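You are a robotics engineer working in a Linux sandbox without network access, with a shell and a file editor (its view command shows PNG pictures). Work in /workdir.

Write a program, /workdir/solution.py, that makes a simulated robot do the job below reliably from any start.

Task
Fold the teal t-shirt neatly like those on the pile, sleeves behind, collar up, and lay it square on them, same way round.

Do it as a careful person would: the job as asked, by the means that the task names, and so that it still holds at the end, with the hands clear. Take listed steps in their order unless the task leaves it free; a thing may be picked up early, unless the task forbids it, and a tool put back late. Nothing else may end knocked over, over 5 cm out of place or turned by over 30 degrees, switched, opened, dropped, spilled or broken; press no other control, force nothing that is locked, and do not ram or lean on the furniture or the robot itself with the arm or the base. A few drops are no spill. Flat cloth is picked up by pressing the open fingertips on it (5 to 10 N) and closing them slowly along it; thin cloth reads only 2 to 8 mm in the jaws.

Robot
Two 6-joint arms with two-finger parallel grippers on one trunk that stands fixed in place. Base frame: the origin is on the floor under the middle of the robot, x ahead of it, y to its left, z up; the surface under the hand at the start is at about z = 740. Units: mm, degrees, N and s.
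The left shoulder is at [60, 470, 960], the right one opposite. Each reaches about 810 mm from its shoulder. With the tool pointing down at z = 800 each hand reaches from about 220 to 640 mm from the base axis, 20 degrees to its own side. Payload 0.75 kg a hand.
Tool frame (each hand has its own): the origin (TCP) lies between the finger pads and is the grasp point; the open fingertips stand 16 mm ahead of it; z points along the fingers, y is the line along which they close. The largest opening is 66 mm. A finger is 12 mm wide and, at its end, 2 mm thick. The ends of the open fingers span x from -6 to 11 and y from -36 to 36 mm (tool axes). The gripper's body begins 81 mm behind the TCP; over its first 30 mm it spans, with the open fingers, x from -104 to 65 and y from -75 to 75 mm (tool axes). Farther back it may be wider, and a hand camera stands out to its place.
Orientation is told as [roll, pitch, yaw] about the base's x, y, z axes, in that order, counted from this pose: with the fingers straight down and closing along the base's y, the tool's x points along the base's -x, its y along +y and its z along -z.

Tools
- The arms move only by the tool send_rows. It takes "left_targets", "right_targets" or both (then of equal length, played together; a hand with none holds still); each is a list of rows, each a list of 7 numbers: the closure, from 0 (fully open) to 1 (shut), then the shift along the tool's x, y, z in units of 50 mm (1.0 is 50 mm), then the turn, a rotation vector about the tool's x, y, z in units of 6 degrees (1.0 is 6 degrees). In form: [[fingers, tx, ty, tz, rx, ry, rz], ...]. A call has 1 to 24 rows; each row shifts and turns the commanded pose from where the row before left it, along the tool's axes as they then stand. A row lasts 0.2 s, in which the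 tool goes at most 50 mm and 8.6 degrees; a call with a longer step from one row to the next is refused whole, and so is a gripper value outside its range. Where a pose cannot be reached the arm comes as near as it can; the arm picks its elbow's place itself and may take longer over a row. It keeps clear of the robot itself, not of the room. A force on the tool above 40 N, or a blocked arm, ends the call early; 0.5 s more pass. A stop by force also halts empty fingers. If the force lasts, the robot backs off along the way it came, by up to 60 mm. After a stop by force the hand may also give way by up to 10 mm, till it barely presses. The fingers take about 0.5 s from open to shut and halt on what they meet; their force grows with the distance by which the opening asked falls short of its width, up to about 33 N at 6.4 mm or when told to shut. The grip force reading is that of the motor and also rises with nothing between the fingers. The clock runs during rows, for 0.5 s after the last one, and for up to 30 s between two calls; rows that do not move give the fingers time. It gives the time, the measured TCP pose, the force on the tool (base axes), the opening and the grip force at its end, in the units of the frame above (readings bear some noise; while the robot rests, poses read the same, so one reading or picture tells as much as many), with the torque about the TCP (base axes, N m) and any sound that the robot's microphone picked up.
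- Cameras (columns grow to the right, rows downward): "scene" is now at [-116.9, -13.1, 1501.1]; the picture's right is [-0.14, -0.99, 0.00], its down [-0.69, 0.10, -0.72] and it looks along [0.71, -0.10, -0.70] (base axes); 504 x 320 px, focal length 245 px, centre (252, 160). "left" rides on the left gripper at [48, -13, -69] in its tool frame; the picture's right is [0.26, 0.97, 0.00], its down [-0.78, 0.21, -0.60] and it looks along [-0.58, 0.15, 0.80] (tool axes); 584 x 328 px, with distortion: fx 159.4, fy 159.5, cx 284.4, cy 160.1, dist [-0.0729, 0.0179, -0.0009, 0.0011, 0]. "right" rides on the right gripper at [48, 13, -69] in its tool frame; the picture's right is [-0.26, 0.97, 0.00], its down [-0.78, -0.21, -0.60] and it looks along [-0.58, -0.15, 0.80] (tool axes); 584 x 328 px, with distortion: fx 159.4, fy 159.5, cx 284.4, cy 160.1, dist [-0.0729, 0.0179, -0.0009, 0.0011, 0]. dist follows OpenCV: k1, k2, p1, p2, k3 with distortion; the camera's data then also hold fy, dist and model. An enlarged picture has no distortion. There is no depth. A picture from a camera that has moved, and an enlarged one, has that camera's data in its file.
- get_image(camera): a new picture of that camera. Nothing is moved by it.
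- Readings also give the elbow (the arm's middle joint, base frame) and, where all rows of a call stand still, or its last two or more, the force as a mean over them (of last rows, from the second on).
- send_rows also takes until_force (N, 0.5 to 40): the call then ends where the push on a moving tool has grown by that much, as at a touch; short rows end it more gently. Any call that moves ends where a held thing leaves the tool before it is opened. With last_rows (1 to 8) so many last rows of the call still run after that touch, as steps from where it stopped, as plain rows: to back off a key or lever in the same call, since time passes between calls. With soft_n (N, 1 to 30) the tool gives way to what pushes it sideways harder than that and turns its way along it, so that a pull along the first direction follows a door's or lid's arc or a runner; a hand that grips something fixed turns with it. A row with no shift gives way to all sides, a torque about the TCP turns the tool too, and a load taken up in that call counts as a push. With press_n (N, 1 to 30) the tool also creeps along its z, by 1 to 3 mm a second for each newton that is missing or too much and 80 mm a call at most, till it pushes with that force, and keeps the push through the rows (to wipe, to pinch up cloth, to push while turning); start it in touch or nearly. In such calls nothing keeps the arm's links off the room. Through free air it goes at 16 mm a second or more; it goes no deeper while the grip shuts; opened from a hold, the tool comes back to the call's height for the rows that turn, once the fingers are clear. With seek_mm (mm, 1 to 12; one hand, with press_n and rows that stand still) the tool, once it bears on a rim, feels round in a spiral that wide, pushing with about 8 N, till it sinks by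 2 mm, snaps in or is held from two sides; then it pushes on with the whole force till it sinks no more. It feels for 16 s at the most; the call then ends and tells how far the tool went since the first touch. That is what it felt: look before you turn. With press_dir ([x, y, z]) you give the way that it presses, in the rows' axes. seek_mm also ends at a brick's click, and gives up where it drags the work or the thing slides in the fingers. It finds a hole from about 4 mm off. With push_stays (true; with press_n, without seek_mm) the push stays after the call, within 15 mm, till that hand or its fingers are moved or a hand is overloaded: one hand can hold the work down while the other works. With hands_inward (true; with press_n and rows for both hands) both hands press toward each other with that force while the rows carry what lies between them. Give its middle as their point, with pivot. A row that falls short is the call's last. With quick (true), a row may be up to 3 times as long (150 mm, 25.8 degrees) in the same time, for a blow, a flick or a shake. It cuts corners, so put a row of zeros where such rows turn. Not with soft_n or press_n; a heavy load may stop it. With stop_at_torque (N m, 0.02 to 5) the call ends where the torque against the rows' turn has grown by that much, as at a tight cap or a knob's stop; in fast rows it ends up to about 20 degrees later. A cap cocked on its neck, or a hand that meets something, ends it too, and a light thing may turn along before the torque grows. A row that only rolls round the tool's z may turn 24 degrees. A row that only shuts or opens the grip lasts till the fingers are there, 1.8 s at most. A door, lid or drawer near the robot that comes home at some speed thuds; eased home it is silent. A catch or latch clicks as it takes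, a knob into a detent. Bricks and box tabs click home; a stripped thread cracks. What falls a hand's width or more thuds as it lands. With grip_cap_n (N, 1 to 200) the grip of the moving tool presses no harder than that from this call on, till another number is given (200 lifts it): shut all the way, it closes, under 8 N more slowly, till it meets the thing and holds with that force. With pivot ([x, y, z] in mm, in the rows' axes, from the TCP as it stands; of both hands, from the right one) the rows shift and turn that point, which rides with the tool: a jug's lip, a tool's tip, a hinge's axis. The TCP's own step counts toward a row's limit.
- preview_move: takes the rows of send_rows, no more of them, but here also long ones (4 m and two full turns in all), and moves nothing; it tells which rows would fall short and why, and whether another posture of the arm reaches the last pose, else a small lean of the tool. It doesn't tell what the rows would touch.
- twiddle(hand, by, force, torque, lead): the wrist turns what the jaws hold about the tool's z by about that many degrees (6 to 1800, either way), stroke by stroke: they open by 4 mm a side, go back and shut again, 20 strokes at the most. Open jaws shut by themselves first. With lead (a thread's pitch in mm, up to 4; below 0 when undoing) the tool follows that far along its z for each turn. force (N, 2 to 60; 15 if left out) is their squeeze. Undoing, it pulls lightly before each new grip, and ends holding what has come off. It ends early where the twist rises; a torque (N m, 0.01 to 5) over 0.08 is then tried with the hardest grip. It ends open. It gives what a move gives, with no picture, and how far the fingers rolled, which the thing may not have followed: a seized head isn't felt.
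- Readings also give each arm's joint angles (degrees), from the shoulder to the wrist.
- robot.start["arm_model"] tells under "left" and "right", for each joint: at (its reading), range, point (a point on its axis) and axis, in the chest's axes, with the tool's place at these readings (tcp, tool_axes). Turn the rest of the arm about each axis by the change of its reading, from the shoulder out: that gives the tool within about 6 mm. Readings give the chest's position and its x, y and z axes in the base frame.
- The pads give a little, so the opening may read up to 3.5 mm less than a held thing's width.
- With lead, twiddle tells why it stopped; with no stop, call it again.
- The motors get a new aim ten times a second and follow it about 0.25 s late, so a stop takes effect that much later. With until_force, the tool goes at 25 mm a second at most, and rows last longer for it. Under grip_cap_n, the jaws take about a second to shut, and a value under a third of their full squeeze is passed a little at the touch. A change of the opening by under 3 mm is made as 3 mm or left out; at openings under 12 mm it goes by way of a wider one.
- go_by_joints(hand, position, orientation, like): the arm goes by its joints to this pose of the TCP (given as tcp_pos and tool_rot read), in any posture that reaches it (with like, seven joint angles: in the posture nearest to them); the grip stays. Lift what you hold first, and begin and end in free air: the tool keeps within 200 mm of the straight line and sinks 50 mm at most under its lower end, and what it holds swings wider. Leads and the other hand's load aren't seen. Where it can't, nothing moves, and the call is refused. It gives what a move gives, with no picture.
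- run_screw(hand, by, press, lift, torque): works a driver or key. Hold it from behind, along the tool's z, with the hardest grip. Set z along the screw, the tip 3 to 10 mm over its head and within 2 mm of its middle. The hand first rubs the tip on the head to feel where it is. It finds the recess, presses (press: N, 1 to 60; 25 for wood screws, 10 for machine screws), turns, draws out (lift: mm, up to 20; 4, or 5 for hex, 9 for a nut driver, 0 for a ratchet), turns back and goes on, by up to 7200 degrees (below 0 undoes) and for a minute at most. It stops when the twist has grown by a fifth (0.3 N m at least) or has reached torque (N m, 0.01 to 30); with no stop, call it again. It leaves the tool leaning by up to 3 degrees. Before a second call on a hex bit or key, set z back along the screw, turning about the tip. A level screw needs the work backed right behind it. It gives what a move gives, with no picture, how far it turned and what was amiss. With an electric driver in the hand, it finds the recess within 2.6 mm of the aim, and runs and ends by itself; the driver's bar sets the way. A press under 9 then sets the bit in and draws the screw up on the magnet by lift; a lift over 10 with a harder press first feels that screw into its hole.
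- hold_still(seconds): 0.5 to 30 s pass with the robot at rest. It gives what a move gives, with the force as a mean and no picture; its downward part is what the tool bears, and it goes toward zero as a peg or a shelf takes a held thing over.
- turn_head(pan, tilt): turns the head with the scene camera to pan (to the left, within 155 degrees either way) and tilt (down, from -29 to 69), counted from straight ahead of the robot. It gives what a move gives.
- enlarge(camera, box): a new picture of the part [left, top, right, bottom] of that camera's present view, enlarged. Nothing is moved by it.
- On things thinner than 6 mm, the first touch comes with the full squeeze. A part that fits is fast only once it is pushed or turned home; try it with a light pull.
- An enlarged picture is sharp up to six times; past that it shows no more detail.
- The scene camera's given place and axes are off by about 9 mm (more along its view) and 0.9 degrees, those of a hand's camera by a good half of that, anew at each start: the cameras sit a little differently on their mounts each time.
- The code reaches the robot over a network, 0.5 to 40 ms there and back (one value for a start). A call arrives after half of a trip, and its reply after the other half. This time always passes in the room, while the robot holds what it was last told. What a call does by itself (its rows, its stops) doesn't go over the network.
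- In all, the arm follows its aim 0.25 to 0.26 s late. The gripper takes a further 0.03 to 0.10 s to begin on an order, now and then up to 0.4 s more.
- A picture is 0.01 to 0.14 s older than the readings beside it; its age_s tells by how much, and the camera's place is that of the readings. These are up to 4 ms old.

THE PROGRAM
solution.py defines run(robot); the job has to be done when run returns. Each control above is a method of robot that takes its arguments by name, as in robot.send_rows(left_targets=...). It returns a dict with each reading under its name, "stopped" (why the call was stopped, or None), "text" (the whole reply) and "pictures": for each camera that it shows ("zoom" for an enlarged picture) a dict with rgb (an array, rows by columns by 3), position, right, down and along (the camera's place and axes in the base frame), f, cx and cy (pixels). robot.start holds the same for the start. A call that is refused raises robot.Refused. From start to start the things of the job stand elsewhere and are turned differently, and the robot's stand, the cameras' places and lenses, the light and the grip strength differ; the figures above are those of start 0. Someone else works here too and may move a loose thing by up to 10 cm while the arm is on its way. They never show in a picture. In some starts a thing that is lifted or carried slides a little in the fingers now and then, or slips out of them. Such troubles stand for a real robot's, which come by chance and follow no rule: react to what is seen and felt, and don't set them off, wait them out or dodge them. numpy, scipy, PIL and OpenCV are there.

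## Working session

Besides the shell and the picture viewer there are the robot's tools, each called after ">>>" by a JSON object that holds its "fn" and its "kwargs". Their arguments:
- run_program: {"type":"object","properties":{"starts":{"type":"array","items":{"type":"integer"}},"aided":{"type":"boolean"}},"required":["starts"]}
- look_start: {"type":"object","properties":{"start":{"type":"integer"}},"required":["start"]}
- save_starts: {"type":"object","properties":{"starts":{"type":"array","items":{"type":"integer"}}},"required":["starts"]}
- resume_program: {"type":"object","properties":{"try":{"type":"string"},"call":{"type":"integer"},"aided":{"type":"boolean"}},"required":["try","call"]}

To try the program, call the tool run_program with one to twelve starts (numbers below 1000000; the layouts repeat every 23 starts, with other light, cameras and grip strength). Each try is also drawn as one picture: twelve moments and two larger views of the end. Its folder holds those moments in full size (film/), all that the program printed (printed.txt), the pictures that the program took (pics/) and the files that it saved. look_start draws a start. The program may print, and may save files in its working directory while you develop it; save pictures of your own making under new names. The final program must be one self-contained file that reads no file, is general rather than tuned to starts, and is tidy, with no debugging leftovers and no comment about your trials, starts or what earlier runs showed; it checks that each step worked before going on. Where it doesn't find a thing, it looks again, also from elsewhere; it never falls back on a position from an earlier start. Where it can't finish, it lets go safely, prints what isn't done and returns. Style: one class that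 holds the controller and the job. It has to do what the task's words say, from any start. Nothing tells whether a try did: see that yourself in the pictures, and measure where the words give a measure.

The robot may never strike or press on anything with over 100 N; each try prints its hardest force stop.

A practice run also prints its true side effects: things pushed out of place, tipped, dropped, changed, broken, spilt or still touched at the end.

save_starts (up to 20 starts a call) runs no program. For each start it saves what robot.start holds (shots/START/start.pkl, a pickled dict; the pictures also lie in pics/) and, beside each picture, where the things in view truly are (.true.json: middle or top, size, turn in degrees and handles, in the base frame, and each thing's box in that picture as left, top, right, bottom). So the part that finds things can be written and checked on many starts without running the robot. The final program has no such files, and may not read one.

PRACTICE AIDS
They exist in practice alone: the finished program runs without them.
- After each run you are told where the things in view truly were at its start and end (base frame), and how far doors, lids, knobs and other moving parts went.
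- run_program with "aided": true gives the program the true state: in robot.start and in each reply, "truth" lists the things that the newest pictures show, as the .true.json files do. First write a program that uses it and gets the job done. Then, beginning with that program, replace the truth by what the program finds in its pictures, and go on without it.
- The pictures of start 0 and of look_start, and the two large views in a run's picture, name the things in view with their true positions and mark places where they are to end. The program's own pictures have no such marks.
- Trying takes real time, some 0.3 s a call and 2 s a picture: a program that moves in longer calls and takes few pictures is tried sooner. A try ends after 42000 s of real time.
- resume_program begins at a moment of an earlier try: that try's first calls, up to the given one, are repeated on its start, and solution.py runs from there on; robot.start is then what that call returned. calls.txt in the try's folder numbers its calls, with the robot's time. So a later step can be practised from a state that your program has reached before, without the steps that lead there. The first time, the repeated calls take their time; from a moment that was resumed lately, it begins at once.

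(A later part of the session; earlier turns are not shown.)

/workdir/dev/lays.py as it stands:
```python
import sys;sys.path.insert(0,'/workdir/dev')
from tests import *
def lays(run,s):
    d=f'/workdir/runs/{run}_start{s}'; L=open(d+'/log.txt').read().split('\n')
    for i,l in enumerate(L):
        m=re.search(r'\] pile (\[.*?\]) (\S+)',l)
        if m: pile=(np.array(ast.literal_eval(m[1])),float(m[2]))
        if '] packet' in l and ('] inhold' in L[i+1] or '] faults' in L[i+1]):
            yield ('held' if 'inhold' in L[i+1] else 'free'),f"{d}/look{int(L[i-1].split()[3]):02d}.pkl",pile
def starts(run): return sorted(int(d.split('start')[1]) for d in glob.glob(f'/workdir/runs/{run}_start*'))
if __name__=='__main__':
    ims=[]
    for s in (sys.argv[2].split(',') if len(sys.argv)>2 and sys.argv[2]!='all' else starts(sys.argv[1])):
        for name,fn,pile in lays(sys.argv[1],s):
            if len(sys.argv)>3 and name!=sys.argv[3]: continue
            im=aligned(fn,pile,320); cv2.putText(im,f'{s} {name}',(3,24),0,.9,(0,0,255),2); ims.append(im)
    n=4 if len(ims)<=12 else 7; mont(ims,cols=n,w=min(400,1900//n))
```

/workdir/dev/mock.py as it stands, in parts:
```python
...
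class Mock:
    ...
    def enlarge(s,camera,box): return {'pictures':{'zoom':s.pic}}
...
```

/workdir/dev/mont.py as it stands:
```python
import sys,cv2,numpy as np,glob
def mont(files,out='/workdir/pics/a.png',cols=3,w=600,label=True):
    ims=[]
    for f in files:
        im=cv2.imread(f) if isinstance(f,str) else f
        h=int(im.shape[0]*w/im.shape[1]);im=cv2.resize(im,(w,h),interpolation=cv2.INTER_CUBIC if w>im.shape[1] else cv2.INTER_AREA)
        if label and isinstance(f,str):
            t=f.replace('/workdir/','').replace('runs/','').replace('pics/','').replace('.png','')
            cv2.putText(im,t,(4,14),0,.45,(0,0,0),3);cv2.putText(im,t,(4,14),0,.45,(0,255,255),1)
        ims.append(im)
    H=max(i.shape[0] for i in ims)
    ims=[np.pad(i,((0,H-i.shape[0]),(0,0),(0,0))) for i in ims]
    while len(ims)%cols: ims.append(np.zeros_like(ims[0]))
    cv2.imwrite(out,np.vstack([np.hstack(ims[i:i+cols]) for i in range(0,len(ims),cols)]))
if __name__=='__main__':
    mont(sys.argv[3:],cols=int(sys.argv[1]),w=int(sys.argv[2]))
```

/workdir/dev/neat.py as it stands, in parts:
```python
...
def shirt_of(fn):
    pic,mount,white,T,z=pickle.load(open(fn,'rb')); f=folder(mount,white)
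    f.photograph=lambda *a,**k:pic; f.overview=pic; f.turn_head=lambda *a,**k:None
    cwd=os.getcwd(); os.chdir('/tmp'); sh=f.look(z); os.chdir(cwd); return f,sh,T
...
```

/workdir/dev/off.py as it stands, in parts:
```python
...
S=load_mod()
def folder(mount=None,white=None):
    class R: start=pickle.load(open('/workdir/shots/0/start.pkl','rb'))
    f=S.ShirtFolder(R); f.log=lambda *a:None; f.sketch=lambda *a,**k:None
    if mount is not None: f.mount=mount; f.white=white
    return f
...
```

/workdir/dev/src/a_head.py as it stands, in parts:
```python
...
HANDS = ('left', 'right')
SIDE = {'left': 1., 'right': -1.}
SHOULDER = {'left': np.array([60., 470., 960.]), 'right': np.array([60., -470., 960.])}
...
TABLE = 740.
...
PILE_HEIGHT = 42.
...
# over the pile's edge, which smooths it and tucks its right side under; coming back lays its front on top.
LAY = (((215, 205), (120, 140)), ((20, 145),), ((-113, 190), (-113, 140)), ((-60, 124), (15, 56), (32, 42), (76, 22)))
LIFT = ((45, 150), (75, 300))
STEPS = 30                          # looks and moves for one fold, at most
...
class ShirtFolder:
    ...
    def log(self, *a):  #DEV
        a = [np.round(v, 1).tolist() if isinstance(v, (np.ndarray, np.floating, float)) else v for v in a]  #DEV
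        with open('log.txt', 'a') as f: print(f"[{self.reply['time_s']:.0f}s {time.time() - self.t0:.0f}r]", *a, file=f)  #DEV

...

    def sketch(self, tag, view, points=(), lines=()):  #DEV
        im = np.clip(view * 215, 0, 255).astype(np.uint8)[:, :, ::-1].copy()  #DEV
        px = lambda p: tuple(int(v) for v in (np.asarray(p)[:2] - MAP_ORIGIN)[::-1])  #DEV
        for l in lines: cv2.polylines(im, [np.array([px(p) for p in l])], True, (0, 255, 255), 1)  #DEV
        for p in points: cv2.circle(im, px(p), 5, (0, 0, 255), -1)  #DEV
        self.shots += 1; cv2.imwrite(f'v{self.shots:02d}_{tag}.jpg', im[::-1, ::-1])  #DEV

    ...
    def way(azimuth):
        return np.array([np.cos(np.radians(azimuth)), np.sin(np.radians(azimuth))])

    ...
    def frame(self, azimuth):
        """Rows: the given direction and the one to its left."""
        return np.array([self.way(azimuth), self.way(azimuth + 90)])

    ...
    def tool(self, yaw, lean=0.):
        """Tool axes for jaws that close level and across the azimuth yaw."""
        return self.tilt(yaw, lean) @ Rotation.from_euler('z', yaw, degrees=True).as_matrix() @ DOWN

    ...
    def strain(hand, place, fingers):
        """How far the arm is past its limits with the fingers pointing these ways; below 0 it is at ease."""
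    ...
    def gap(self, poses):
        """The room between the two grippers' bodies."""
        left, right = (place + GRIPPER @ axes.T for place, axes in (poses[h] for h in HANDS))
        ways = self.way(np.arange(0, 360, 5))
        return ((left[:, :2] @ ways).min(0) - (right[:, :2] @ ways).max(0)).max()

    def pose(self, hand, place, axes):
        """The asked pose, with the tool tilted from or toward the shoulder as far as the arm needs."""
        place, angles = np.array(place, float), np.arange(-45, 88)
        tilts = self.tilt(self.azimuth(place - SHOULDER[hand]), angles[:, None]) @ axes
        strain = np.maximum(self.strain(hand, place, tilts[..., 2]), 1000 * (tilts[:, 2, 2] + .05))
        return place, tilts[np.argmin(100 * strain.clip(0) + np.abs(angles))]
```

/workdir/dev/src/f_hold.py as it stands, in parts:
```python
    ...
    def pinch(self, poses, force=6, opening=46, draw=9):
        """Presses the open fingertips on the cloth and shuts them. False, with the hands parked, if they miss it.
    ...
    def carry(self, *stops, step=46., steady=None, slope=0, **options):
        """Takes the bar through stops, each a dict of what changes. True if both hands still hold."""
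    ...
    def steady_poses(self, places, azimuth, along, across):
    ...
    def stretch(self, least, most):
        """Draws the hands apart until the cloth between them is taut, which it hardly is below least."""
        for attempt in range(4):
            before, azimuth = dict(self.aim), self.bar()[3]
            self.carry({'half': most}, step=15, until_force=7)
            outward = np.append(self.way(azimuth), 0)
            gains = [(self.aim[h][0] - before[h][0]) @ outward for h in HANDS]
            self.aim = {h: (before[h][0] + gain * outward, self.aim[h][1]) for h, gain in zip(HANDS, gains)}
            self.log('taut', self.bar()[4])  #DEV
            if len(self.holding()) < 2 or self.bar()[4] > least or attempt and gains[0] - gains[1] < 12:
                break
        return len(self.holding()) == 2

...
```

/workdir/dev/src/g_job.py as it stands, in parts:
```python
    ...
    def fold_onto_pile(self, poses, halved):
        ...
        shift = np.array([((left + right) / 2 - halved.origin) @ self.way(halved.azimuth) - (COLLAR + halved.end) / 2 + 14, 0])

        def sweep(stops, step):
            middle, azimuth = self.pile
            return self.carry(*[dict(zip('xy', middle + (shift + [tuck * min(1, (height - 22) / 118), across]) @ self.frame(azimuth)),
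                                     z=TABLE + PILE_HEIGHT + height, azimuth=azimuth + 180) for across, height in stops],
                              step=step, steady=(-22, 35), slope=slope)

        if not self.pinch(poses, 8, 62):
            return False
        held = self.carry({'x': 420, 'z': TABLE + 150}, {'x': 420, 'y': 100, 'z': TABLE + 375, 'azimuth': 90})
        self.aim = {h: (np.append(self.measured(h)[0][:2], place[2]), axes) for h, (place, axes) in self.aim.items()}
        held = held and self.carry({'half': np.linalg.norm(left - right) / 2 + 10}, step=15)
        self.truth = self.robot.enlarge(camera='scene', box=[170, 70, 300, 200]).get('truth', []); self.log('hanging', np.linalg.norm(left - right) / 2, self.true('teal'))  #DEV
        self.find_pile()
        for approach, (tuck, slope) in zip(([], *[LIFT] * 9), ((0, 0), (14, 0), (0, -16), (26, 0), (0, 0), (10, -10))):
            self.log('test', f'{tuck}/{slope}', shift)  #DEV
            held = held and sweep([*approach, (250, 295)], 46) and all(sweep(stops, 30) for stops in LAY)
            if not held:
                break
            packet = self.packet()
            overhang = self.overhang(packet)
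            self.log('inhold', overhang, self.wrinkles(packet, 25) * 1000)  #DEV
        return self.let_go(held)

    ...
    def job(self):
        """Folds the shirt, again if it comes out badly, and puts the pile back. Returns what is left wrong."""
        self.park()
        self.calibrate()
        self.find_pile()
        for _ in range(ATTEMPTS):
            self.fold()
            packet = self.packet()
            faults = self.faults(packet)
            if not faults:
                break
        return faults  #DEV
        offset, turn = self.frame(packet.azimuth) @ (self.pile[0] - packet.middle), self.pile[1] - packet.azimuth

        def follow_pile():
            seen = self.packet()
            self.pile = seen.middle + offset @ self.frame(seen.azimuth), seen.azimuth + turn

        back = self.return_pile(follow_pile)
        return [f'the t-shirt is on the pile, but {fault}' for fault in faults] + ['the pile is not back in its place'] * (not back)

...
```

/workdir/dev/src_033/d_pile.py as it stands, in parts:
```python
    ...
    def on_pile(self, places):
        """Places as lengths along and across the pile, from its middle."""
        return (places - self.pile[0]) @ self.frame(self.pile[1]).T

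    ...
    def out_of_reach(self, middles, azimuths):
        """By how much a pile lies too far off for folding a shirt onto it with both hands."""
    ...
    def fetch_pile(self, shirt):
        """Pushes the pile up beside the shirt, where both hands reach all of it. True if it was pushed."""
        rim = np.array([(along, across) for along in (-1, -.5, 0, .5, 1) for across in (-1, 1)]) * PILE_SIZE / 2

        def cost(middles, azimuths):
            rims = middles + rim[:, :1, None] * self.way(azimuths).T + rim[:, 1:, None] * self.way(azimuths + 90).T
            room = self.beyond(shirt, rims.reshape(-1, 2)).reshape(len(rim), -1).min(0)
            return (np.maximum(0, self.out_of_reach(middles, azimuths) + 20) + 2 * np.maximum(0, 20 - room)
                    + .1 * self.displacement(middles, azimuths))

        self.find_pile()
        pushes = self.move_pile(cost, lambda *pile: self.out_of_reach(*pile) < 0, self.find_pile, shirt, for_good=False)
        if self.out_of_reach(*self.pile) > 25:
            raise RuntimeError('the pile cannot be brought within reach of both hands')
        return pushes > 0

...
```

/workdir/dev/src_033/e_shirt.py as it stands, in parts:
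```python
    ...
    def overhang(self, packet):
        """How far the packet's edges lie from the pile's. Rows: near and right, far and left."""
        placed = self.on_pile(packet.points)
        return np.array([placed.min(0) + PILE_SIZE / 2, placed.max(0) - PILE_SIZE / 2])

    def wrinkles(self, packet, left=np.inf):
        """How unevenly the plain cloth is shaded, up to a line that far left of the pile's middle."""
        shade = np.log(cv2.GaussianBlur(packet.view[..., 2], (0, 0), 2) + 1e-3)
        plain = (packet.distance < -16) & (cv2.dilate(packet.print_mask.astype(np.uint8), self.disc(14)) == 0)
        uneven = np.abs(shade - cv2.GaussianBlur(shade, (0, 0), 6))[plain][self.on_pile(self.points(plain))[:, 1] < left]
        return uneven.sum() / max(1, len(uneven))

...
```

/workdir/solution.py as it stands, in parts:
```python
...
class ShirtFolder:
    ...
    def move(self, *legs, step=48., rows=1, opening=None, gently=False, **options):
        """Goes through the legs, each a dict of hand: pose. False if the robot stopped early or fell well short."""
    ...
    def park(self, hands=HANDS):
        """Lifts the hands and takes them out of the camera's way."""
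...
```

```bash
cd /workdir && cat > dev/feas.py <<'E'
import sys;sys.path.insert(0,'/workdir/dev')
from off import *
def path(f,pile,shift,stops,half=90,verbose=False):
    m,az=pile; f.yaw={'left':-101.-88+180,'right':79.-88}; f.yaw={'left':-180.,'right':0.}; out=[]
    for across,height in stops:
        c=m+(np.array(shift)+[0,across])@f.frame(az)
        pl={h:np.r_[c+S.SIDE[h]*half*f.way(az+180),S.TABLE+S.PILE_HEIGHT+height+12] for h in S.HANDS}
        P=f.steady_poses(pl,az+180,-22,35)
        out.append([f.strain(h,P[h][0],P[h][1][:,2]) for h in S.HANDS]+[f.gap(P)]+[np.degrees(np.arccos(-P[h][1][2,2])) for h in S.HANDS]+[np.linalg.norm(P[h][0]-S.SHOULDER[h]) for h in S.HANDS])
    return np.array(out)
STOPS=[*S.LIFT,(250,295),*[s for st in S.LAY for s in st]]
if __name__=='__main__':
    f=folder(); np.set_printoptions(linewidth=200,suppress=True)
    for pile,shift in (((513,-230,-49),0),((519,-245,-48),0),((519,-245,-48),14),((502,-222,-38),26),((430,-238,-37),26),((340,-188,-8),0)):
        print(pile,shift,'oor',f.out_of_reach(np.array(pile[:2],float),np.array(float(pile[2])))); print(path(f,(np.array(pile[:2]),pile[2]),[shift,0],STOPS).T.round())
    print(STOPS)
E
python dev/feas.py; grep -h "\] pile" runs/033_start{4,13,8,5,10}/log.txt | cut -c1-70 | awk '{print $3,$4,$5,$6}' | uniq | tr '\n' ';'
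```

```text
(513, -230, -49) 0 oor -19.277987436263743
[[ -0.  -1.  -1.  -0.  -5.  -0.   0.  -0.  -1.  -8.  -8.  -8.]
 [ -5.  -2.  24.  -3.  -0.  -1.  -5.  -2.  -5.  -2.  -1.  -3.]
 [ 27.  82.  86.  86.  42.  44.  78.  78.  51.  44.  44.  43.]
 [ 62.  75.  68.  60.  59.  58.  71.  65.  62.  56.  54.  48.]
 [ 26.  35.  69.  57.  29.  15.  28.  36.  30.  18.  16.  15.]
 [739. 749. 758. 743. 736. 742. 771. 771. 758. 751. 751. 751.]
 [582. 625. 788. 744. 653. 559. 439. 439. 487. 565. 583. 628.]]
(519, -245, -48) 0 oor -0.769919719764971
[[ -1.  -2.  -1.  -1.  -6.  -0.   4.   2.  -0.  -4.  -4.  -4.]
 [ -1.  -1.  23.  -2.  -2.  -1.  -0.  -3.  -4.  -2.  -1.  -2.]
 [ 42.  71.  94. 106.  51.  41.  97. 105.  69.  53.  52.  33.]
 [ 67.  78.  71.  68.  62.  65.  72.  69.  63.  59.  55.  51.]
 [ 22.  41.  69.  57.  29.  23.  32.  36.  30.  18.  16.  26.]
 [754. 763. 768. 754. 749. 758. 790. 790. 775. 766. 766. 765.]
 [584. 626. 787. 744. 654. 561. 444. 444. 491. 567. 585. 629.]]
(519, -245, -48) 14 oor -0.769919719764971
[[ -3.  -0.   1.   0.  -3.  -2.   9.  10.   2.  -1.  -2.   1.]
 [ -3.  -2.  26.  -1.  -1.  -3.  -3.  -0.  -3.  -4.  -3.  -4.]
 [ 55.  74.  88.  95.  56.  54. 116. 106.  96.  64.  63.  63.]
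 [ 65.  78.  78.  68.  65.  65.  77.  73.  68.  60.  59.  58.]
 [ 26.  44.  70.  57.  32.  27.  28.  36.  25.  22.  20.  18.]
 [768. 777. 781. 767. 763. 772. 803. 803. 789. 780. 780. 778.]
 [590. 631. 791. 749. 659. 567. 451. 451. 498. 573. 591. 634.]]
(502, -222, -38) 26 oor -4.216955666949389
[[ -1.  -1.  -0.  -0.  -2.  -0.  13.  13.   1.  -1.  -3.  -7.]
 [ -2.  -0.  26.  -2.  -6.  -0.  -6.  -7.  -2.  -1.  -0.  -2.]
 [ 24.  46. 102.  65.  41.  28.  81.  88.  63.  26.  26.  26.]
 [ 67.  71.  71.  60.  55.  60.  79.  75.  67.  55.  53.  47.]
 [ 18.  41.  70.  59.  30.  18.  33.  32.  31.  22.  20.  18.]
 [746. 750. 722. 714. 727. 754. 809. 809. 786. 764. 760. 751.]
 [600. 640. 793. 751. 666. 579. 473. 473. 515. 585. 602. 643.]]
(430, -238, -37) 26 oor -11.146440634681198
[[ -1.  -1.  -2.  -0.  -4.  -3.   8.   8.   0.  -3.  -1.  -5.]
 [ -3.  -5.  -2.  -4.  -0.  -3. -11. -27.  -9.  -6. -10. -12.]
 [ 27.  31.  87.  28.  27.  28.  77.  86.  55.  26.  26.  25.]
 [ 51.  69.  62.  53.  46.  58.  76.  73.  67.  51.  53.  43.]
 [  8.  25.  57.  38.  12.  16.  36.  36.  36.  24.  16.   4.]
 [722. 723. 677. 671. 695. 733. 800. 801. 772. 743. 738. 724.]
 [529. 570. 724. 681. 594. 507. 402. 402. 444. 515. 532. 573.]]
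(340, -188, -8) 0 oor -12.636676067501071
[[-39. -37. -65. -32. -20. -44.  -1.  -1. -10. -21. -12.  -6.]
 [ -8.  -7.  -2. -10.  -7.  -1. -15. -32. -16.  -7.  -5.  -3.]
 [ 31.  26.  36.  32.  25.  31.  25.  25.  31.  31.  31.  31.]
 [ 41.  41.  41.  41.  41.  41.  70.  66.  48.  41.  41.  38.]
 [ 16.  21.  48.  36.   7.  26.  36.  36.  37.  33.  30.  19.]
 [633. 620. 475. 487. 567. 655. 778. 778. 729. 669. 656. 622.]
 [490. 529. 669. 627. 548. 472. 388. 388. 420. 480. 496. 533.]]
[(45, 150), (75, 300), (250, 295), (215, 205), (120, 140), (20, 145), (-113, 190), (-113, 140), (-60, 124), (15, 56), (32, 42), (76, 22)]
pile [448.0, -313.9] -19.2;pile [448.0, -314.3] -18.8;pile [513.3, -230.0] -48.7;pile [513.2, -230.0] -48.7;pile [513.3, -230.0] -48.7;pile [444.0, -346.6] -23.2;pile [444.0, -345.3] -24.4;pile [444.2, -344.5] -25.2;pile [521.6, -245.0] -46.7;pile [491.5, -211.5] -45.0;pile [421.4, -382.6] -9.5;pile [421.3, -382.5] -9.6;pile [421.4, -382.6] -9.5;pile [421.3, -382.6] -9.5;pile [496.9, -222.2] -37.5;pile [497.0, -222.3] -37.5;pile [356.4, -412.6] 1.2;pile [428.3, -234.1] -38.4;pile [428.2, -234.2] -38.3;pile [534.7, -297.2] -11.3;pile [534.4, -297.5] -10.8;pile [534.3, -297.4] -11.1;pile [534.4, -297.1] -11.3;pile [534.4, -297.5] -10.8;pile [534.4, -297.1] -11.3;pile [534.4, -297.5] -10.8;pile [534.4, -297.6] -10.8;
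```

```bash
cd /workdir && cat > dev/flap.py <<'E'
import sys;sys.path.insert(0,'/workdir/dev')
from lays import *
def prof(f,sh):
    P=f.on_pile(sh.points); b=np.round(P[:,1]/10).astype(int)
    ks=range(-9,4); near=[P[b==k,0].min() if (b==k).any() else np.nan for k in ks]; far=[P[b==k,0].max() if (b==k).any() else np.nan for k in ks]
    return np.array(near),np.array(far)
if __name__=='__main__':
  np.set_printoptions(linewidth=200,suppress=True)
  for s in sys.argv[2].split(','):
    d=f'/workdir/runs/{sys.argv[1]}_start{s}'; names=[l.split()[3] for l in open(d+'/log.txt') if '] test' in l]+['free']
    for nm,(k,fn,pile) in zip(names,lays(sys.argv[1],s)):
        f,sh,T,z=shirt_of(fn); f.pile=pile; n,fa=prof(f,sh)
        print(s.ljust(2),nm.ljust(6),'near',np.nan_to_num(n).round().astype(int),'far',np.nan_to_num(fa[:6]).round().astype(int),'wr %.0f'%(f.wrinkles(sh,25)*1000),'right %.0f'%f.overhang(sh)[0,1])
    print()
E
python dev/flap.py 034 0,1,3,5,6,8,9,10,13,16; python dev/flap.py 033 0,1,3,4,5,6,8,9,13,15,16
```

```text
0  0/0    near [  25 -110 -119 -121 -122 -121 -107 -107 -107 -105 -104 -103 -103] far [ 48  97 101 107 107  97] wr 17 right 8
0  14/0   near [ -95 -102 -104 -105 -106 -104  -97  -98  -98  -98  -98  -98  -98] far [-11 103 117 121 121 119] wr 19 right 7
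0  0/-16  near [   0 -104 -108 -111 -113 -114 -106 -100 -100 -100  -99  -99  -99] far [  0 104 111 111 112 109] wr 19 right 11
0  26/0   near [   0  -97 -102 -106 -107 -104  -94  -96  -96  -96  -96  -96  -97] far [  0  72 116 125 127 125] wr 19 right 10
0  0/0    near [-104 -120 -132 -135 -135 -124 -109 -109 -108 -108 -107 -106 -104] far [ 79  91  98 103 101  93] wr 16 right 8
0  10/-10 near [   0 -112 -119 -122 -123 -121  -98 -100 -102 -102 -100 -100 -100] far [  0  23 104 115 123 125] wr 22 right 11
0  free   near [-102 -114 -120 -122 -123 -119 -100 -102 -103 -102 -100  -99  -99] far [-11  95 106 115 115 107] wr 21 right 9

1  0/0    near [   0 -110 -113 -113 -113 -111 -110 -111 -111 -111 -111 -112 -111] far [  0 120 124 123 118 116] wr 20 right 10
1  14/0   near [   0  -80  -98  -99  -99  -98  -95  -98 -100 -102 -102 -103 -104] far [  0  35 128 140 140 134] wr 24 right 18
1  0/-16  near [   0  -93  -96  -97  -99  -99 -100 -101 -102 -105 -105 -106 -107] far [  0 126 136 136 130 118] wr 20 right 12
1  26/0   near [   0  -85  -89  -92  -94  -95  -98 -100 -101 -103 -104 -105 -106] far [  0 -27  63 148 151 147] wr 25 right 10
1  0/0    near [-104 -113 -117 -121 -125 -125 -114 -115 -116 -116 -115 -114 -114] far [-78  49 117 116 117 115] wr 23 right 7
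1  10/-10 near [   0    0  -96  -98  -99 -104 -109 -109 -109 -110 -110 -112 -112] far [  0   0 137 137 134 121] wr 25 right 20
1  free   near [   0  -29  -98  -99 -101 -107 -109 -110 -110 -111 -111 -112 -111] far [  0 120 132 133 129 120] wr 19 right 18

3  0/0    near [ -58  -80  -92 -106 -110 -110 -108  -96 -100 -102 -106 -108 -110] far [ 10 102 110 108 106 104] wr 19 right 6
3  14/0   near [ -66  -88  -98 -100 -100 -100  -96  -98 -100 -100 -102 -104 -106] far [-60  84 124 126 122 110] wr 15 right 9
3  0/-16  near [ -96 -102 -102 -104 -104 -104 -102 -104 -104 -106 -106 -108 -110] far [ 50 118 118 116 110 102] wr 14 right 3
3  26/0   near [   0  -92  -98 -100 -100 -100 -100 -102 -102 -104 -106 -106 -108] far [  0 -16  72 126 136 134] wr 20 right 11
3  0/0    near [-114 -118 -120 -120 -114 -112 -112 -112 -112 -112 -112 -112 -112] far [ 36 100 102 102 102 106] wr 15 right -6
3  10/-10 near [ -78 -102 -106 -106 -110 -110 -110 -112 -112 -112 -112 -112 -112] far [ -8 120 126 126 120 106] wr 18 right 7
3  free   near [ -90 -102 -106 -106 -108 -108 -108 -108 -108 -108 -108 -106 -106] far [ 52 116 116 114 110 106] wr 14 right 3

5  0/0    near [-105 -136 -139 -141 -140 -140 -119 -117 -116 -114 -112 -111 -110] far [ 84  95 110 112 104 100] wr 19 right -1
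5  14/0   near [-115 -132 -136 -135 -135 -124 -110 -110 -109 -108 -108 -107 -106] far [ 90 100 106 115 115 100] wr 18 right -3
5  0/-16  near [ -75 -137 -140 -140 -140 -139 -137 -115 -115 -114 -114 -113 -111] far [ 70  92 101 114 113 103] wr 17 right 3
5  26/0   near [-105 -102 -110 -110 -105  -99  -92  -82  -82  -81  -79  -76  -75] far [ 90 102 113 109 106 104] wr 29 right -30
5  0/0    near [-133 -140 -139 -136 -125 -117 -109 -102 -102 -101  -99  -91  -89] far [77 95 98 96 95 96] wr 31 right -30
5  10/-10 near [-118 -116 -113 -116 -114 -109 -102 -100  -99  -96  -93  -89  -86] far [ 87 100 107 103 101 100] wr 25 right -33
5  free   near [-120 -117 -113 -116 -114 -108 -109 -109 -106 -105 -102  -99  -95] far [ 87 102 106 103 101  99] wr 22 right -33

6  0/0    near [-125 -131 -130 -115 -109 -111 -113 -113 -114 -115 -115 -115 -114] far [ 87  91  93  96 102  99] wr 19 right -2
6  14/0   near [-106 -109 -111 -111 -106 -107 -108 -109 -109 -110 -111 -112 -112] far [ 92 107 111 108  98 102] wr 19 right -3
6  0/-16  near [-103 -104 -105 -105 -106 -109 -110 -111 -112 -113 -113 -114 -114] far [108 110 108 106 103 106] wr 17 right 1
6  26/0   near [ -93  -97  -98 -101 -107 -109 -110 -111 -113 -114 -114 -114 -115] far [-12 123 131 131 119 103] wr 18 right 4
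6  0/0    near [-122 -126 -126 -113 -119 -121 -122 -123 -123 -124 -123 -122 -120] far [ 88  93  94  95 100  98] wr 18 right -4
6  10/-10 near [-113 -114 -113 -120 -123 -123 -123 -122 -120 -120 -118 -118 -117] far [ 21 112 112 107 102 101] wr 16 right 1
6  free   near [-114 -114 -113 -121 -124 -123 -123 -122 -121 -120 -118 -118 -116] far [ 99 107 106 103 102 102] wr 15 right -1

8  0/0    near [-111 -124 -133 -136 -136 -119 -111 -113 -114 -114 -115 -115 -116] far [ 87  91 100 100  91  87] wr 29 right -9
8  14/0   near [-118 -120 -121 -122 -124 -125 -108 -108 -108 -109 -109 -110 -111] far [103 107 109 111 106  85] wr 25 right -8
8  0/-16  near [-133 -139 -141 -142 -124 -115 -116 -116 -116 -115 -115 -115 -115] far [ 90  94 101 100  91  86] wr 22 right -10
8  26/0   near [-131 -132 -125  -99 -100 -106 -104    0    0    0    0    0    0] far [282 282 285 275 -70 -85] wr 41 right -48

9  0/0    near [   0    0  -98 -107 -110 -109 -111 -112 -112  -98  -98  -98  -98] far [  0   0 112 114 119 120] wr 24 right 22
9  14/0   near [   0  -19  -96  -99 -101 -107 -107 -105  -91  -91  -91  -92  -93] far [  0  35 111 118 120 126] wr 23 right 19
9  0/-16  near [   0    0  -48  -81  -95 -102 -102 -105 -105  -90  -91  -93  -94] far [  0   0 110 117 118 123] wr 29 right 24
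9  26/0   near [  0   0 -51 -90 -95 -95 -94 -95 -95 -89 -90 -91 -93] far [  0   0  41 112 132 135] wr 31 right 29
9  0/0    near [   0    0  -94 -109 -113 -116 -116 -115 -114  -99  -97  -98  -98] far [  0   0  98 104 112 113] wr 28 right 22
9  10/-10 near [   0    0  -48  -97 -101 -104 -105 -105 -104 -103 -102 -102 -102] far [  0   0  92 115 119 119] wr 24 right 26
9  free   near [   0    0  -68  -99 -103 -105 -105 -104 -103 -103 -102 -101 -101] far [  0   0  96 113 116 119] wr 18 right 23

10 0/0    near [  68  -71 -118 -119 -119 -119 -119 -118 -111 -111 -111 -111 -113] far [ 73  97 102 105 108 105] wr 28 right 9
10 14/0   near [   0  -56 -100 -101 -104 -106 -108 -110 -110 -110 -111 -112 -114] far [  0  85 117 129 134 128] wr 29 right 18
10 0/-16  near [   0  -96 -110 -111 -111 -112 -111 -111 -111 -111 -111 -112 -114] far [  0 100 114 115 112 103] wr 24 right 12
10 26/0   near [   0 -101 -107 -113 -118 -118 -117 -116 -116 -116 -115 -114 -114] far [  0  80 109 121 128 129] wr 26 right 17
10 0/0    near [  63 -112 -131 -133 -137 -138 -136 -134 -130 -127 -125 -123 -121] far [ 85  93  99 100 107 100] wr 25 right 8
10 10/-10 near [   0   75 -110 -123 -128 -134 -133 -129 -126 -123 -121 -119 -119] far [  0  80 112 117 117 112] wr 23 right 18
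10 free   near [   0  -56 -115 -123 -130 -132 -129 -124 -121 -117 -113 -111 -110] far [  0 101 109 109 107 103] wr 24 right 15

13 0/0    near [ -42  -90 -114 -122 -122 -118  -96  -94  -95  -96  -96  -96  -96] far [ 94  97 102 106 114 116] wr 29 right 3

16 0/0    near [  -2  -99 -104 -105 -106 -106 -107 -105  -97  -97  -97  -97  -97] far [ 98 101 103 106 109 105] wr 17 right 6
16 14/0   near [  0 -84 -87 -88 -88 -89 -89 -89 -90 -90 -91 -92 -92] far [  0 124 125 121 116 113] wr 19 right 10
16 0/-16  near [ 18 -70 -94 -95 -96 -95 -96 -96 -97 -97 -97 -97 -97] far [120 121 119 116 115 114] wr 20 right 2
16 26/0   near [   0    0    0  -20 -139 -145 -148 -147 -146 -145 -145 -144 -143] far [  0   0   0 122 133 139] wr 60 right 36
16 0/0    near [   0    0    9 -124 -133 -149 -149 -148 -146 -139 -139 -138 -132] far [  0   0 136 140 143 136] wr 29 right 23
16 10/-10 near [   0    0   98   41  -17  -67 -139 -147 -147 -145 -140 -142 -142] far [  0   0 138 146 143 137] wr 52 right 24
16 free   near [   0    0   86   36  -29 -126 -144 -147 -147 -146 -144 -143 -142] far [  0   0 140 139 133 129] wr 55 right 21

0  lay    near [   0 -129 -135 -138 -139 -138 -117 -117 -117 -116 -116 -115 -114] far [  0  88  91  93 100  96] wr 17 right 10
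0  lay    near [ -82 -127 -133 -134 -135 -135 -109 -108 -108 -106 -106 -105 -104] far [-44  94  98 102 108 106] wr 20 right 9
0  lay    near [ -58 -112 -120 -123 -124 -125 -119 -103 -102 -102 -101 -101 -100] far [-15 103 105 106 112 110] wr 18 right 8
0  free   near [ -70 -113 -120 -122 -124 -125 -117 -102 -101 -101  -99  -98  -97] far [ 39 103 103 107 111 107] wr 18 right 7

1  lay    near [  56  -96  -97  -98  -97  -98 -100 -100 -100  -99 -100 -100 -100] far [ 98 117 121 125 129 124] wr 15 right 8
1  free   near [  -5  -96  -98  -98  -98  -99 -101 -101 -101 -100 -100 -100  -99] far [101 114 119 124 128 121] wr 16 right 7

3  lay    near [ -95 -102 -105 -106 -107 -107 -107 -101 -103 -105 -107 -107 -108] far [ 11  89 113 113 110 112] wr 14 right 5
3  free   near [ -96 -103 -106 -106 -107 -107 -107  -97  -97  -99 -100 -100 -100] far [ 28 107 112 111 111 116] wr 13 right 5

4  lay    near [-22 -83 -91 -93 -91 -89 -88 -79 -81 -82 -85 -87 -90] far [115 122 124 125 131 130] wr 18 right 4
4  lay    near [-102 -104 -103 -102 -103 -103 -104 -105 -105 -105 -105 -106 -109] far [109 111 112 111 118 115] wr 18 right -5
4  free   near [-103 -104 -103 -102 -103 -104 -106 -106 -105 -105 -105 -105 -107] far [109 111 111 110 116 114] wr 15 right -11

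5  lay    near [ -87 -129 -138 -139 -139 -122 -111 -112 -112 -110 -110 -110 -110] far [ 90  95 106 105  97  94] wr 17 right -2
5  lay    near [-100 -115 -118 -121 -123 -115  -97  -98  -97  -97  -98  -98  -98] far [100 106 118 118 110 108] wr 18 right -2
5  free   near [ -82 -115 -118 -121 -122 -115  -99 -100  -99  -99  -99  -99  -98] far [101 106 115 112 107 105] wr 17 right -3

6  lay    near [-105 -106 -110 -114 -110 -103 -106 -107 -107 -108 -109 -109 -111] far [102 101 101 101 106 106] wr 17 right -4
6  free   near [-105 -106 -110 -114 -108 -103 -105 -105 -105 -105 -105 -104 -104] far [100 100 101 100 105 105] wr 16 right -5

8  lay    near [-118 -133 -135 -136 -126 -108 -109 -111 -111 -111 -110 -109 -107] far [ 86  89  91  98 102  97] wr 21 right -7
8  lay    near [-136 -139 -137 -123 -107 -107 -107 -107 -107 -107 -106 -106 -107] far [ 94  96 100 104  99  92] wr 20 right -9
8  lay    near [-125 -122 -118 -109 -101 -104 -104 -103 -101  -99  -96  -92  -87] far [ 84  97 103 112 115 114] wr 25 right -5
8  free   near [-127 -123 -118 -109 -104 -105 -105 -104 -102  -99  -96  -92  -89] far [ 88  97 102 109 112 110] wr 22 right -6

9  lay    near [   0  -97 -107 -112 -117 -121 -121 -118  -97  -97  -97  -96  -95] far [  0  78 103 108 115 113] wr 32 right 14
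9  lay    near [   0 -106 -110 -115 -120 -123 -123 -108 -101 -101 -101 -101 -100] far [  0  99 111 113 113  96] wr 30 right 10
9  lay    near [ -96 -103 -109 -115 -118 -118 -105  -96  -96  -96  -95  -95  -94] far [ 59 104 105 109 109 100] wr 26 right 4
9  free   near [ -99 -105 -110 -116 -118 -118 -103  -99  -99  -98  -98  -97  -96] far [ 79 102 103 108 109 100] wr 23 right 3

13 lay    near [-107 -110 -111 -112 -113 -100 -103 -104 -105 -105 -105 -105 -106] far [ 99  99  98  98 103 101] wr 17 right -8
13 free   near [-107 -110 -111 -112 -113 -102 -104 -105 -105 -105 -105 -105 -105] far [ 98  98  98 100 103 100] wr 18 right -9

15 lay    near [   0  -92 -103 -104 -105 -107 -107 -108 -109 -110 -111 -110 -110] far [  0 120 120 117 108 104] wr 22 right 13
15 free   near [   0 -100 -105 -106 -105 -107 -107 -108 -109 -109 -109 -108 -107] far [  0 115 115 111 106 103] wr 17 right 11

16 lay    near [ -44 -108 -110 -110 -109 -107 -106 -105 -105 -104 -103 -102 -101] far [ 92 105 110 113 121 120] wr 18 right 6
16 free   near [ -59 -109 -110 -110 -109 -107 -106 -106 -105 -104 -102 -102 -101] far [ 93 104 108 115 121 117] wr 15 right 3
```

```bash
cd /workdir && python - <<'E'
p='dev/src/g_job.py'; s=open(p).read()
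old=s[s.index("        def sweep(stops, step):"):s.index("        if not self.pinch(poses, 8, 62)")]
new='''        half = np.linalg.norm(left - right) / 2 + 10

        def sweep(stops, step):
            middle, azimuth = self.pile
            line = np.arange(-113., 251.)
            track = {h: middle + (shift + np.c_[np.full(len(line), tuck - SIDE[h] * half), line]) @ self.frame(azimuth) for h in HANDS}
            first, last = (max(2, np.sum(np.linalg.norm(track[h] - SHOULDER[h][:2], axis=1) > reach)) - 1 for h, reach in zip(HANDS, (792, 742)))
            ends = min(line[first], -80), -60, 120, max(line[-last], 180)
            return self.carry(*[dict(zip('xy', middle + (shift + [tuck * skew, np.interp(across, (-113, -60, 120, 250), ends)]) @ self.frame(azimuth)),
                                     z=TABLE + PILE_HEIGHT + height, azimuth=azimuth + 180, half=half) for across, height, skew in stops],
                              step=step, steady=(-22, 35), slope=slope)

'''
s=s.replace(old,new)
s=s.replace("self.carry({'half': np.linalg.norm(left - right) / 2 + 10}, step=15)","self.carry({'half': half}, step=15)")
s=s.replace("((0, 0), (14, 0), (0, -16), (26, 0), (0, 0), (10, -10))","((0, 0), (14, 0), (8, -8), (8, 0))")
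s=s.replace("sweep([*approach, (250, 295)], 46)","sweep([*approach, (250, 295, 1)], 46)")
s=s.replace("        return faults  #DEV\n","        self.inspect()  #DEV\n")
open(p,'w').write(s)
p='dev/src/a_head.py'; s=open(p).read()
s=s.replace("LAY = (((215, 205), (120, 140)), ((20, 145),), ((-113, 190), (-113, 140)), ((-60, 124), (15, 56), (32, 42), (76, 22)))\nLIFT = ((45, 150), (75, 300))",
"LAY = (((215, 205, 1), (120, 140, 1)), ((20, 145, 1),), ((-113, 190, 1), (-113, 140, .3)),\n       ((-60, 124, -1.5), (15, 56, -.8), (32, 42, -.3), (76, 22, .2)))\nLIFT = ((45, 150, 0), (75, 300, 0))")
s=s.replace("    def sketch(self","""    def inspect(self):  #DEV
        import pickle; middle, azimuth = self.pile; shots = []  #DEV
        for along in (-108, 108):  #DEV
            eye = np.r_[middle + along * self.way(azimuth) - 15 * self.way(azimuth + 90), 1040]; place, axes = eye - [0, 0, 85], self.tool(azimuth, -12)  #DEV
            for _ in range(3): axes = self.pose('right', place, self.tool(azimuth, -12))[1]; place = eye - axes @ [48, 13, -85]  #DEV
            self.move({'right': (place, axes)}); shots.append(self.robot.enlarge(camera='right', box=[130, 0, 440, 260])['pictures']['zoom'])  #DEV
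        pickle.dump((shots, self.pile), open('top.pkl', 'wb')); self.park(['right'])  #DEV

    def sketch(self""")
open(p,'w').write(s)
p='dev/src/f_hold.py'; s=open(p).read()
s=s.replace("step=15, until_force=7)","step=15, until_force=7 + 2.5 * attempt)")
s=s.replace("or attempt and gains[0] - gains[1] < 12","or attempt > 1 and gains[0] - gains[1] < 12")
open(p,'w').write(s)
p='dev/src/d_pile.py'; s=open(p).read()
s=s.replace("lambda *pile: self.out_of_reach(*pile) < 0,","lambda *pile: self.out_of_reach(*pile) < -4,")
open(p,'w').write(s)
E
sh dev/build.sh; python dev/mock2.py | tail -12; sed -n '/def fold_onto_pile/,/def fold(self)/p' solution.py
```

```text
968 solution.py
[306] packet [359.0, -214.0] -25.0 None None
[306] push [386.0, -117.0] [310.0, -258.0] 245.0 270.0 [344.0, -360.0] 0.0
[323] packet [359.0, -214.0] -25.0 None None
[323] push [386.0, -117.0] [310.0, -258.0] 245.0 270.0 [344.0, -360.0] 0.0
[339] packet [359.0, -214.0] -25.0 None None
[339] push [386.0, -117.0] [310.0, -258.0] 245.0 270.0 [344.0, -360.0] 0.0
[356] packet [359.0, -214.0] -25.0 None None
Not done: the t-shirt is on the pile, but it is wrinkled
Not done: the pile is not back in its place
None
time 355.8999999999999 calls 196
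3.536323308944702
    def fold_onto_pile(self, poses, halved):
        """Hangs the halved shirt from its left fold line and lays it on the pile with both sides under. True if it did.

        It is looked at before the hands let go, and lifted and laid anew if it lies badly.
        """
        left, right = (poses[h][0][:2] for h in HANDS)
        shift = np.array([((left + right) / 2 - halved.origin) @ self.way(halved.azimuth) - (COLLAR + halved.end) / 2 + 14, 0])

        half = np.linalg.norm(left - right) / 2 + 10

        def sweep(stops, step):
            middle, azimuth = self.pile
            line = np.arange(-113., 251.)
            track = {h: middle + (shift + np.c_[np.full(len(line), tuck - SIDE[h] * half), line]) @ self.frame(azimuth) for h in HANDS}
            first, last = (max(2, np.sum(np.linalg.norm(track[h] - SHOULDER[h][:2], axis=1) > reach)) - 1 for h, reach in zip(HANDS, (792, 742)))
            ends = min(line[first], -80), -60, 120, max(line[-last], 180)
            return self.carry(*[dict(zip('xy', middle + (shift + [tuck * skew, np.interp(across, (-113, -60, 120, 250), ends)]) @ self.frame(azimuth)),
                                     z=TABLE + PILE_HEIGHT + height, azimuth=azimuth + 180, half=half) for across, height, skew in stops],
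                              step=step, steady=(-22, 35), slope=slope)

        if not self.pinch(poses, 8, 62):
            return False
        held = self.carry({'x': 420, 'z': TABLE + 150}, {'x': 420, 'y': 100, 'z': TABLE + 375, 'azimuth': 90})
        self.aim = {h: (np.append(self.measured(h)[0][:2], place[2]), axes) for h, (place, axes) in self.aim.items()}
        held = held and self.carry({'half': half}, step=15)
        self.truth = self.robot.enlarge(camera='scene', box=[170, 70, 300, 200]).get('truth', []); self.log('hanging', np.linalg.norm(left - right) / 2, self.true('teal'))  #DEV
        self.find_pile()
        for approach, (tuck, slope) in zip(([], *[LIFT] * 9), ((0, 0), (14, 0), (8, -8), (8, 0))):
            self.log('test', f'{tuck}/{slope}', shift)  #DEV
            held = held and sweep([*approach, (250, 295, 1)], 46) and all(sweep(stops, 30) for stops in LAY)
            if not held:
                break
            packet = self.packet()
            overhang = self.overhang(packet)
            self.log('inhold', overhang, self.wrinkles(packet, 25) * 1000)  #DEV
        return self.let_go(held)

    def fold(self):
```

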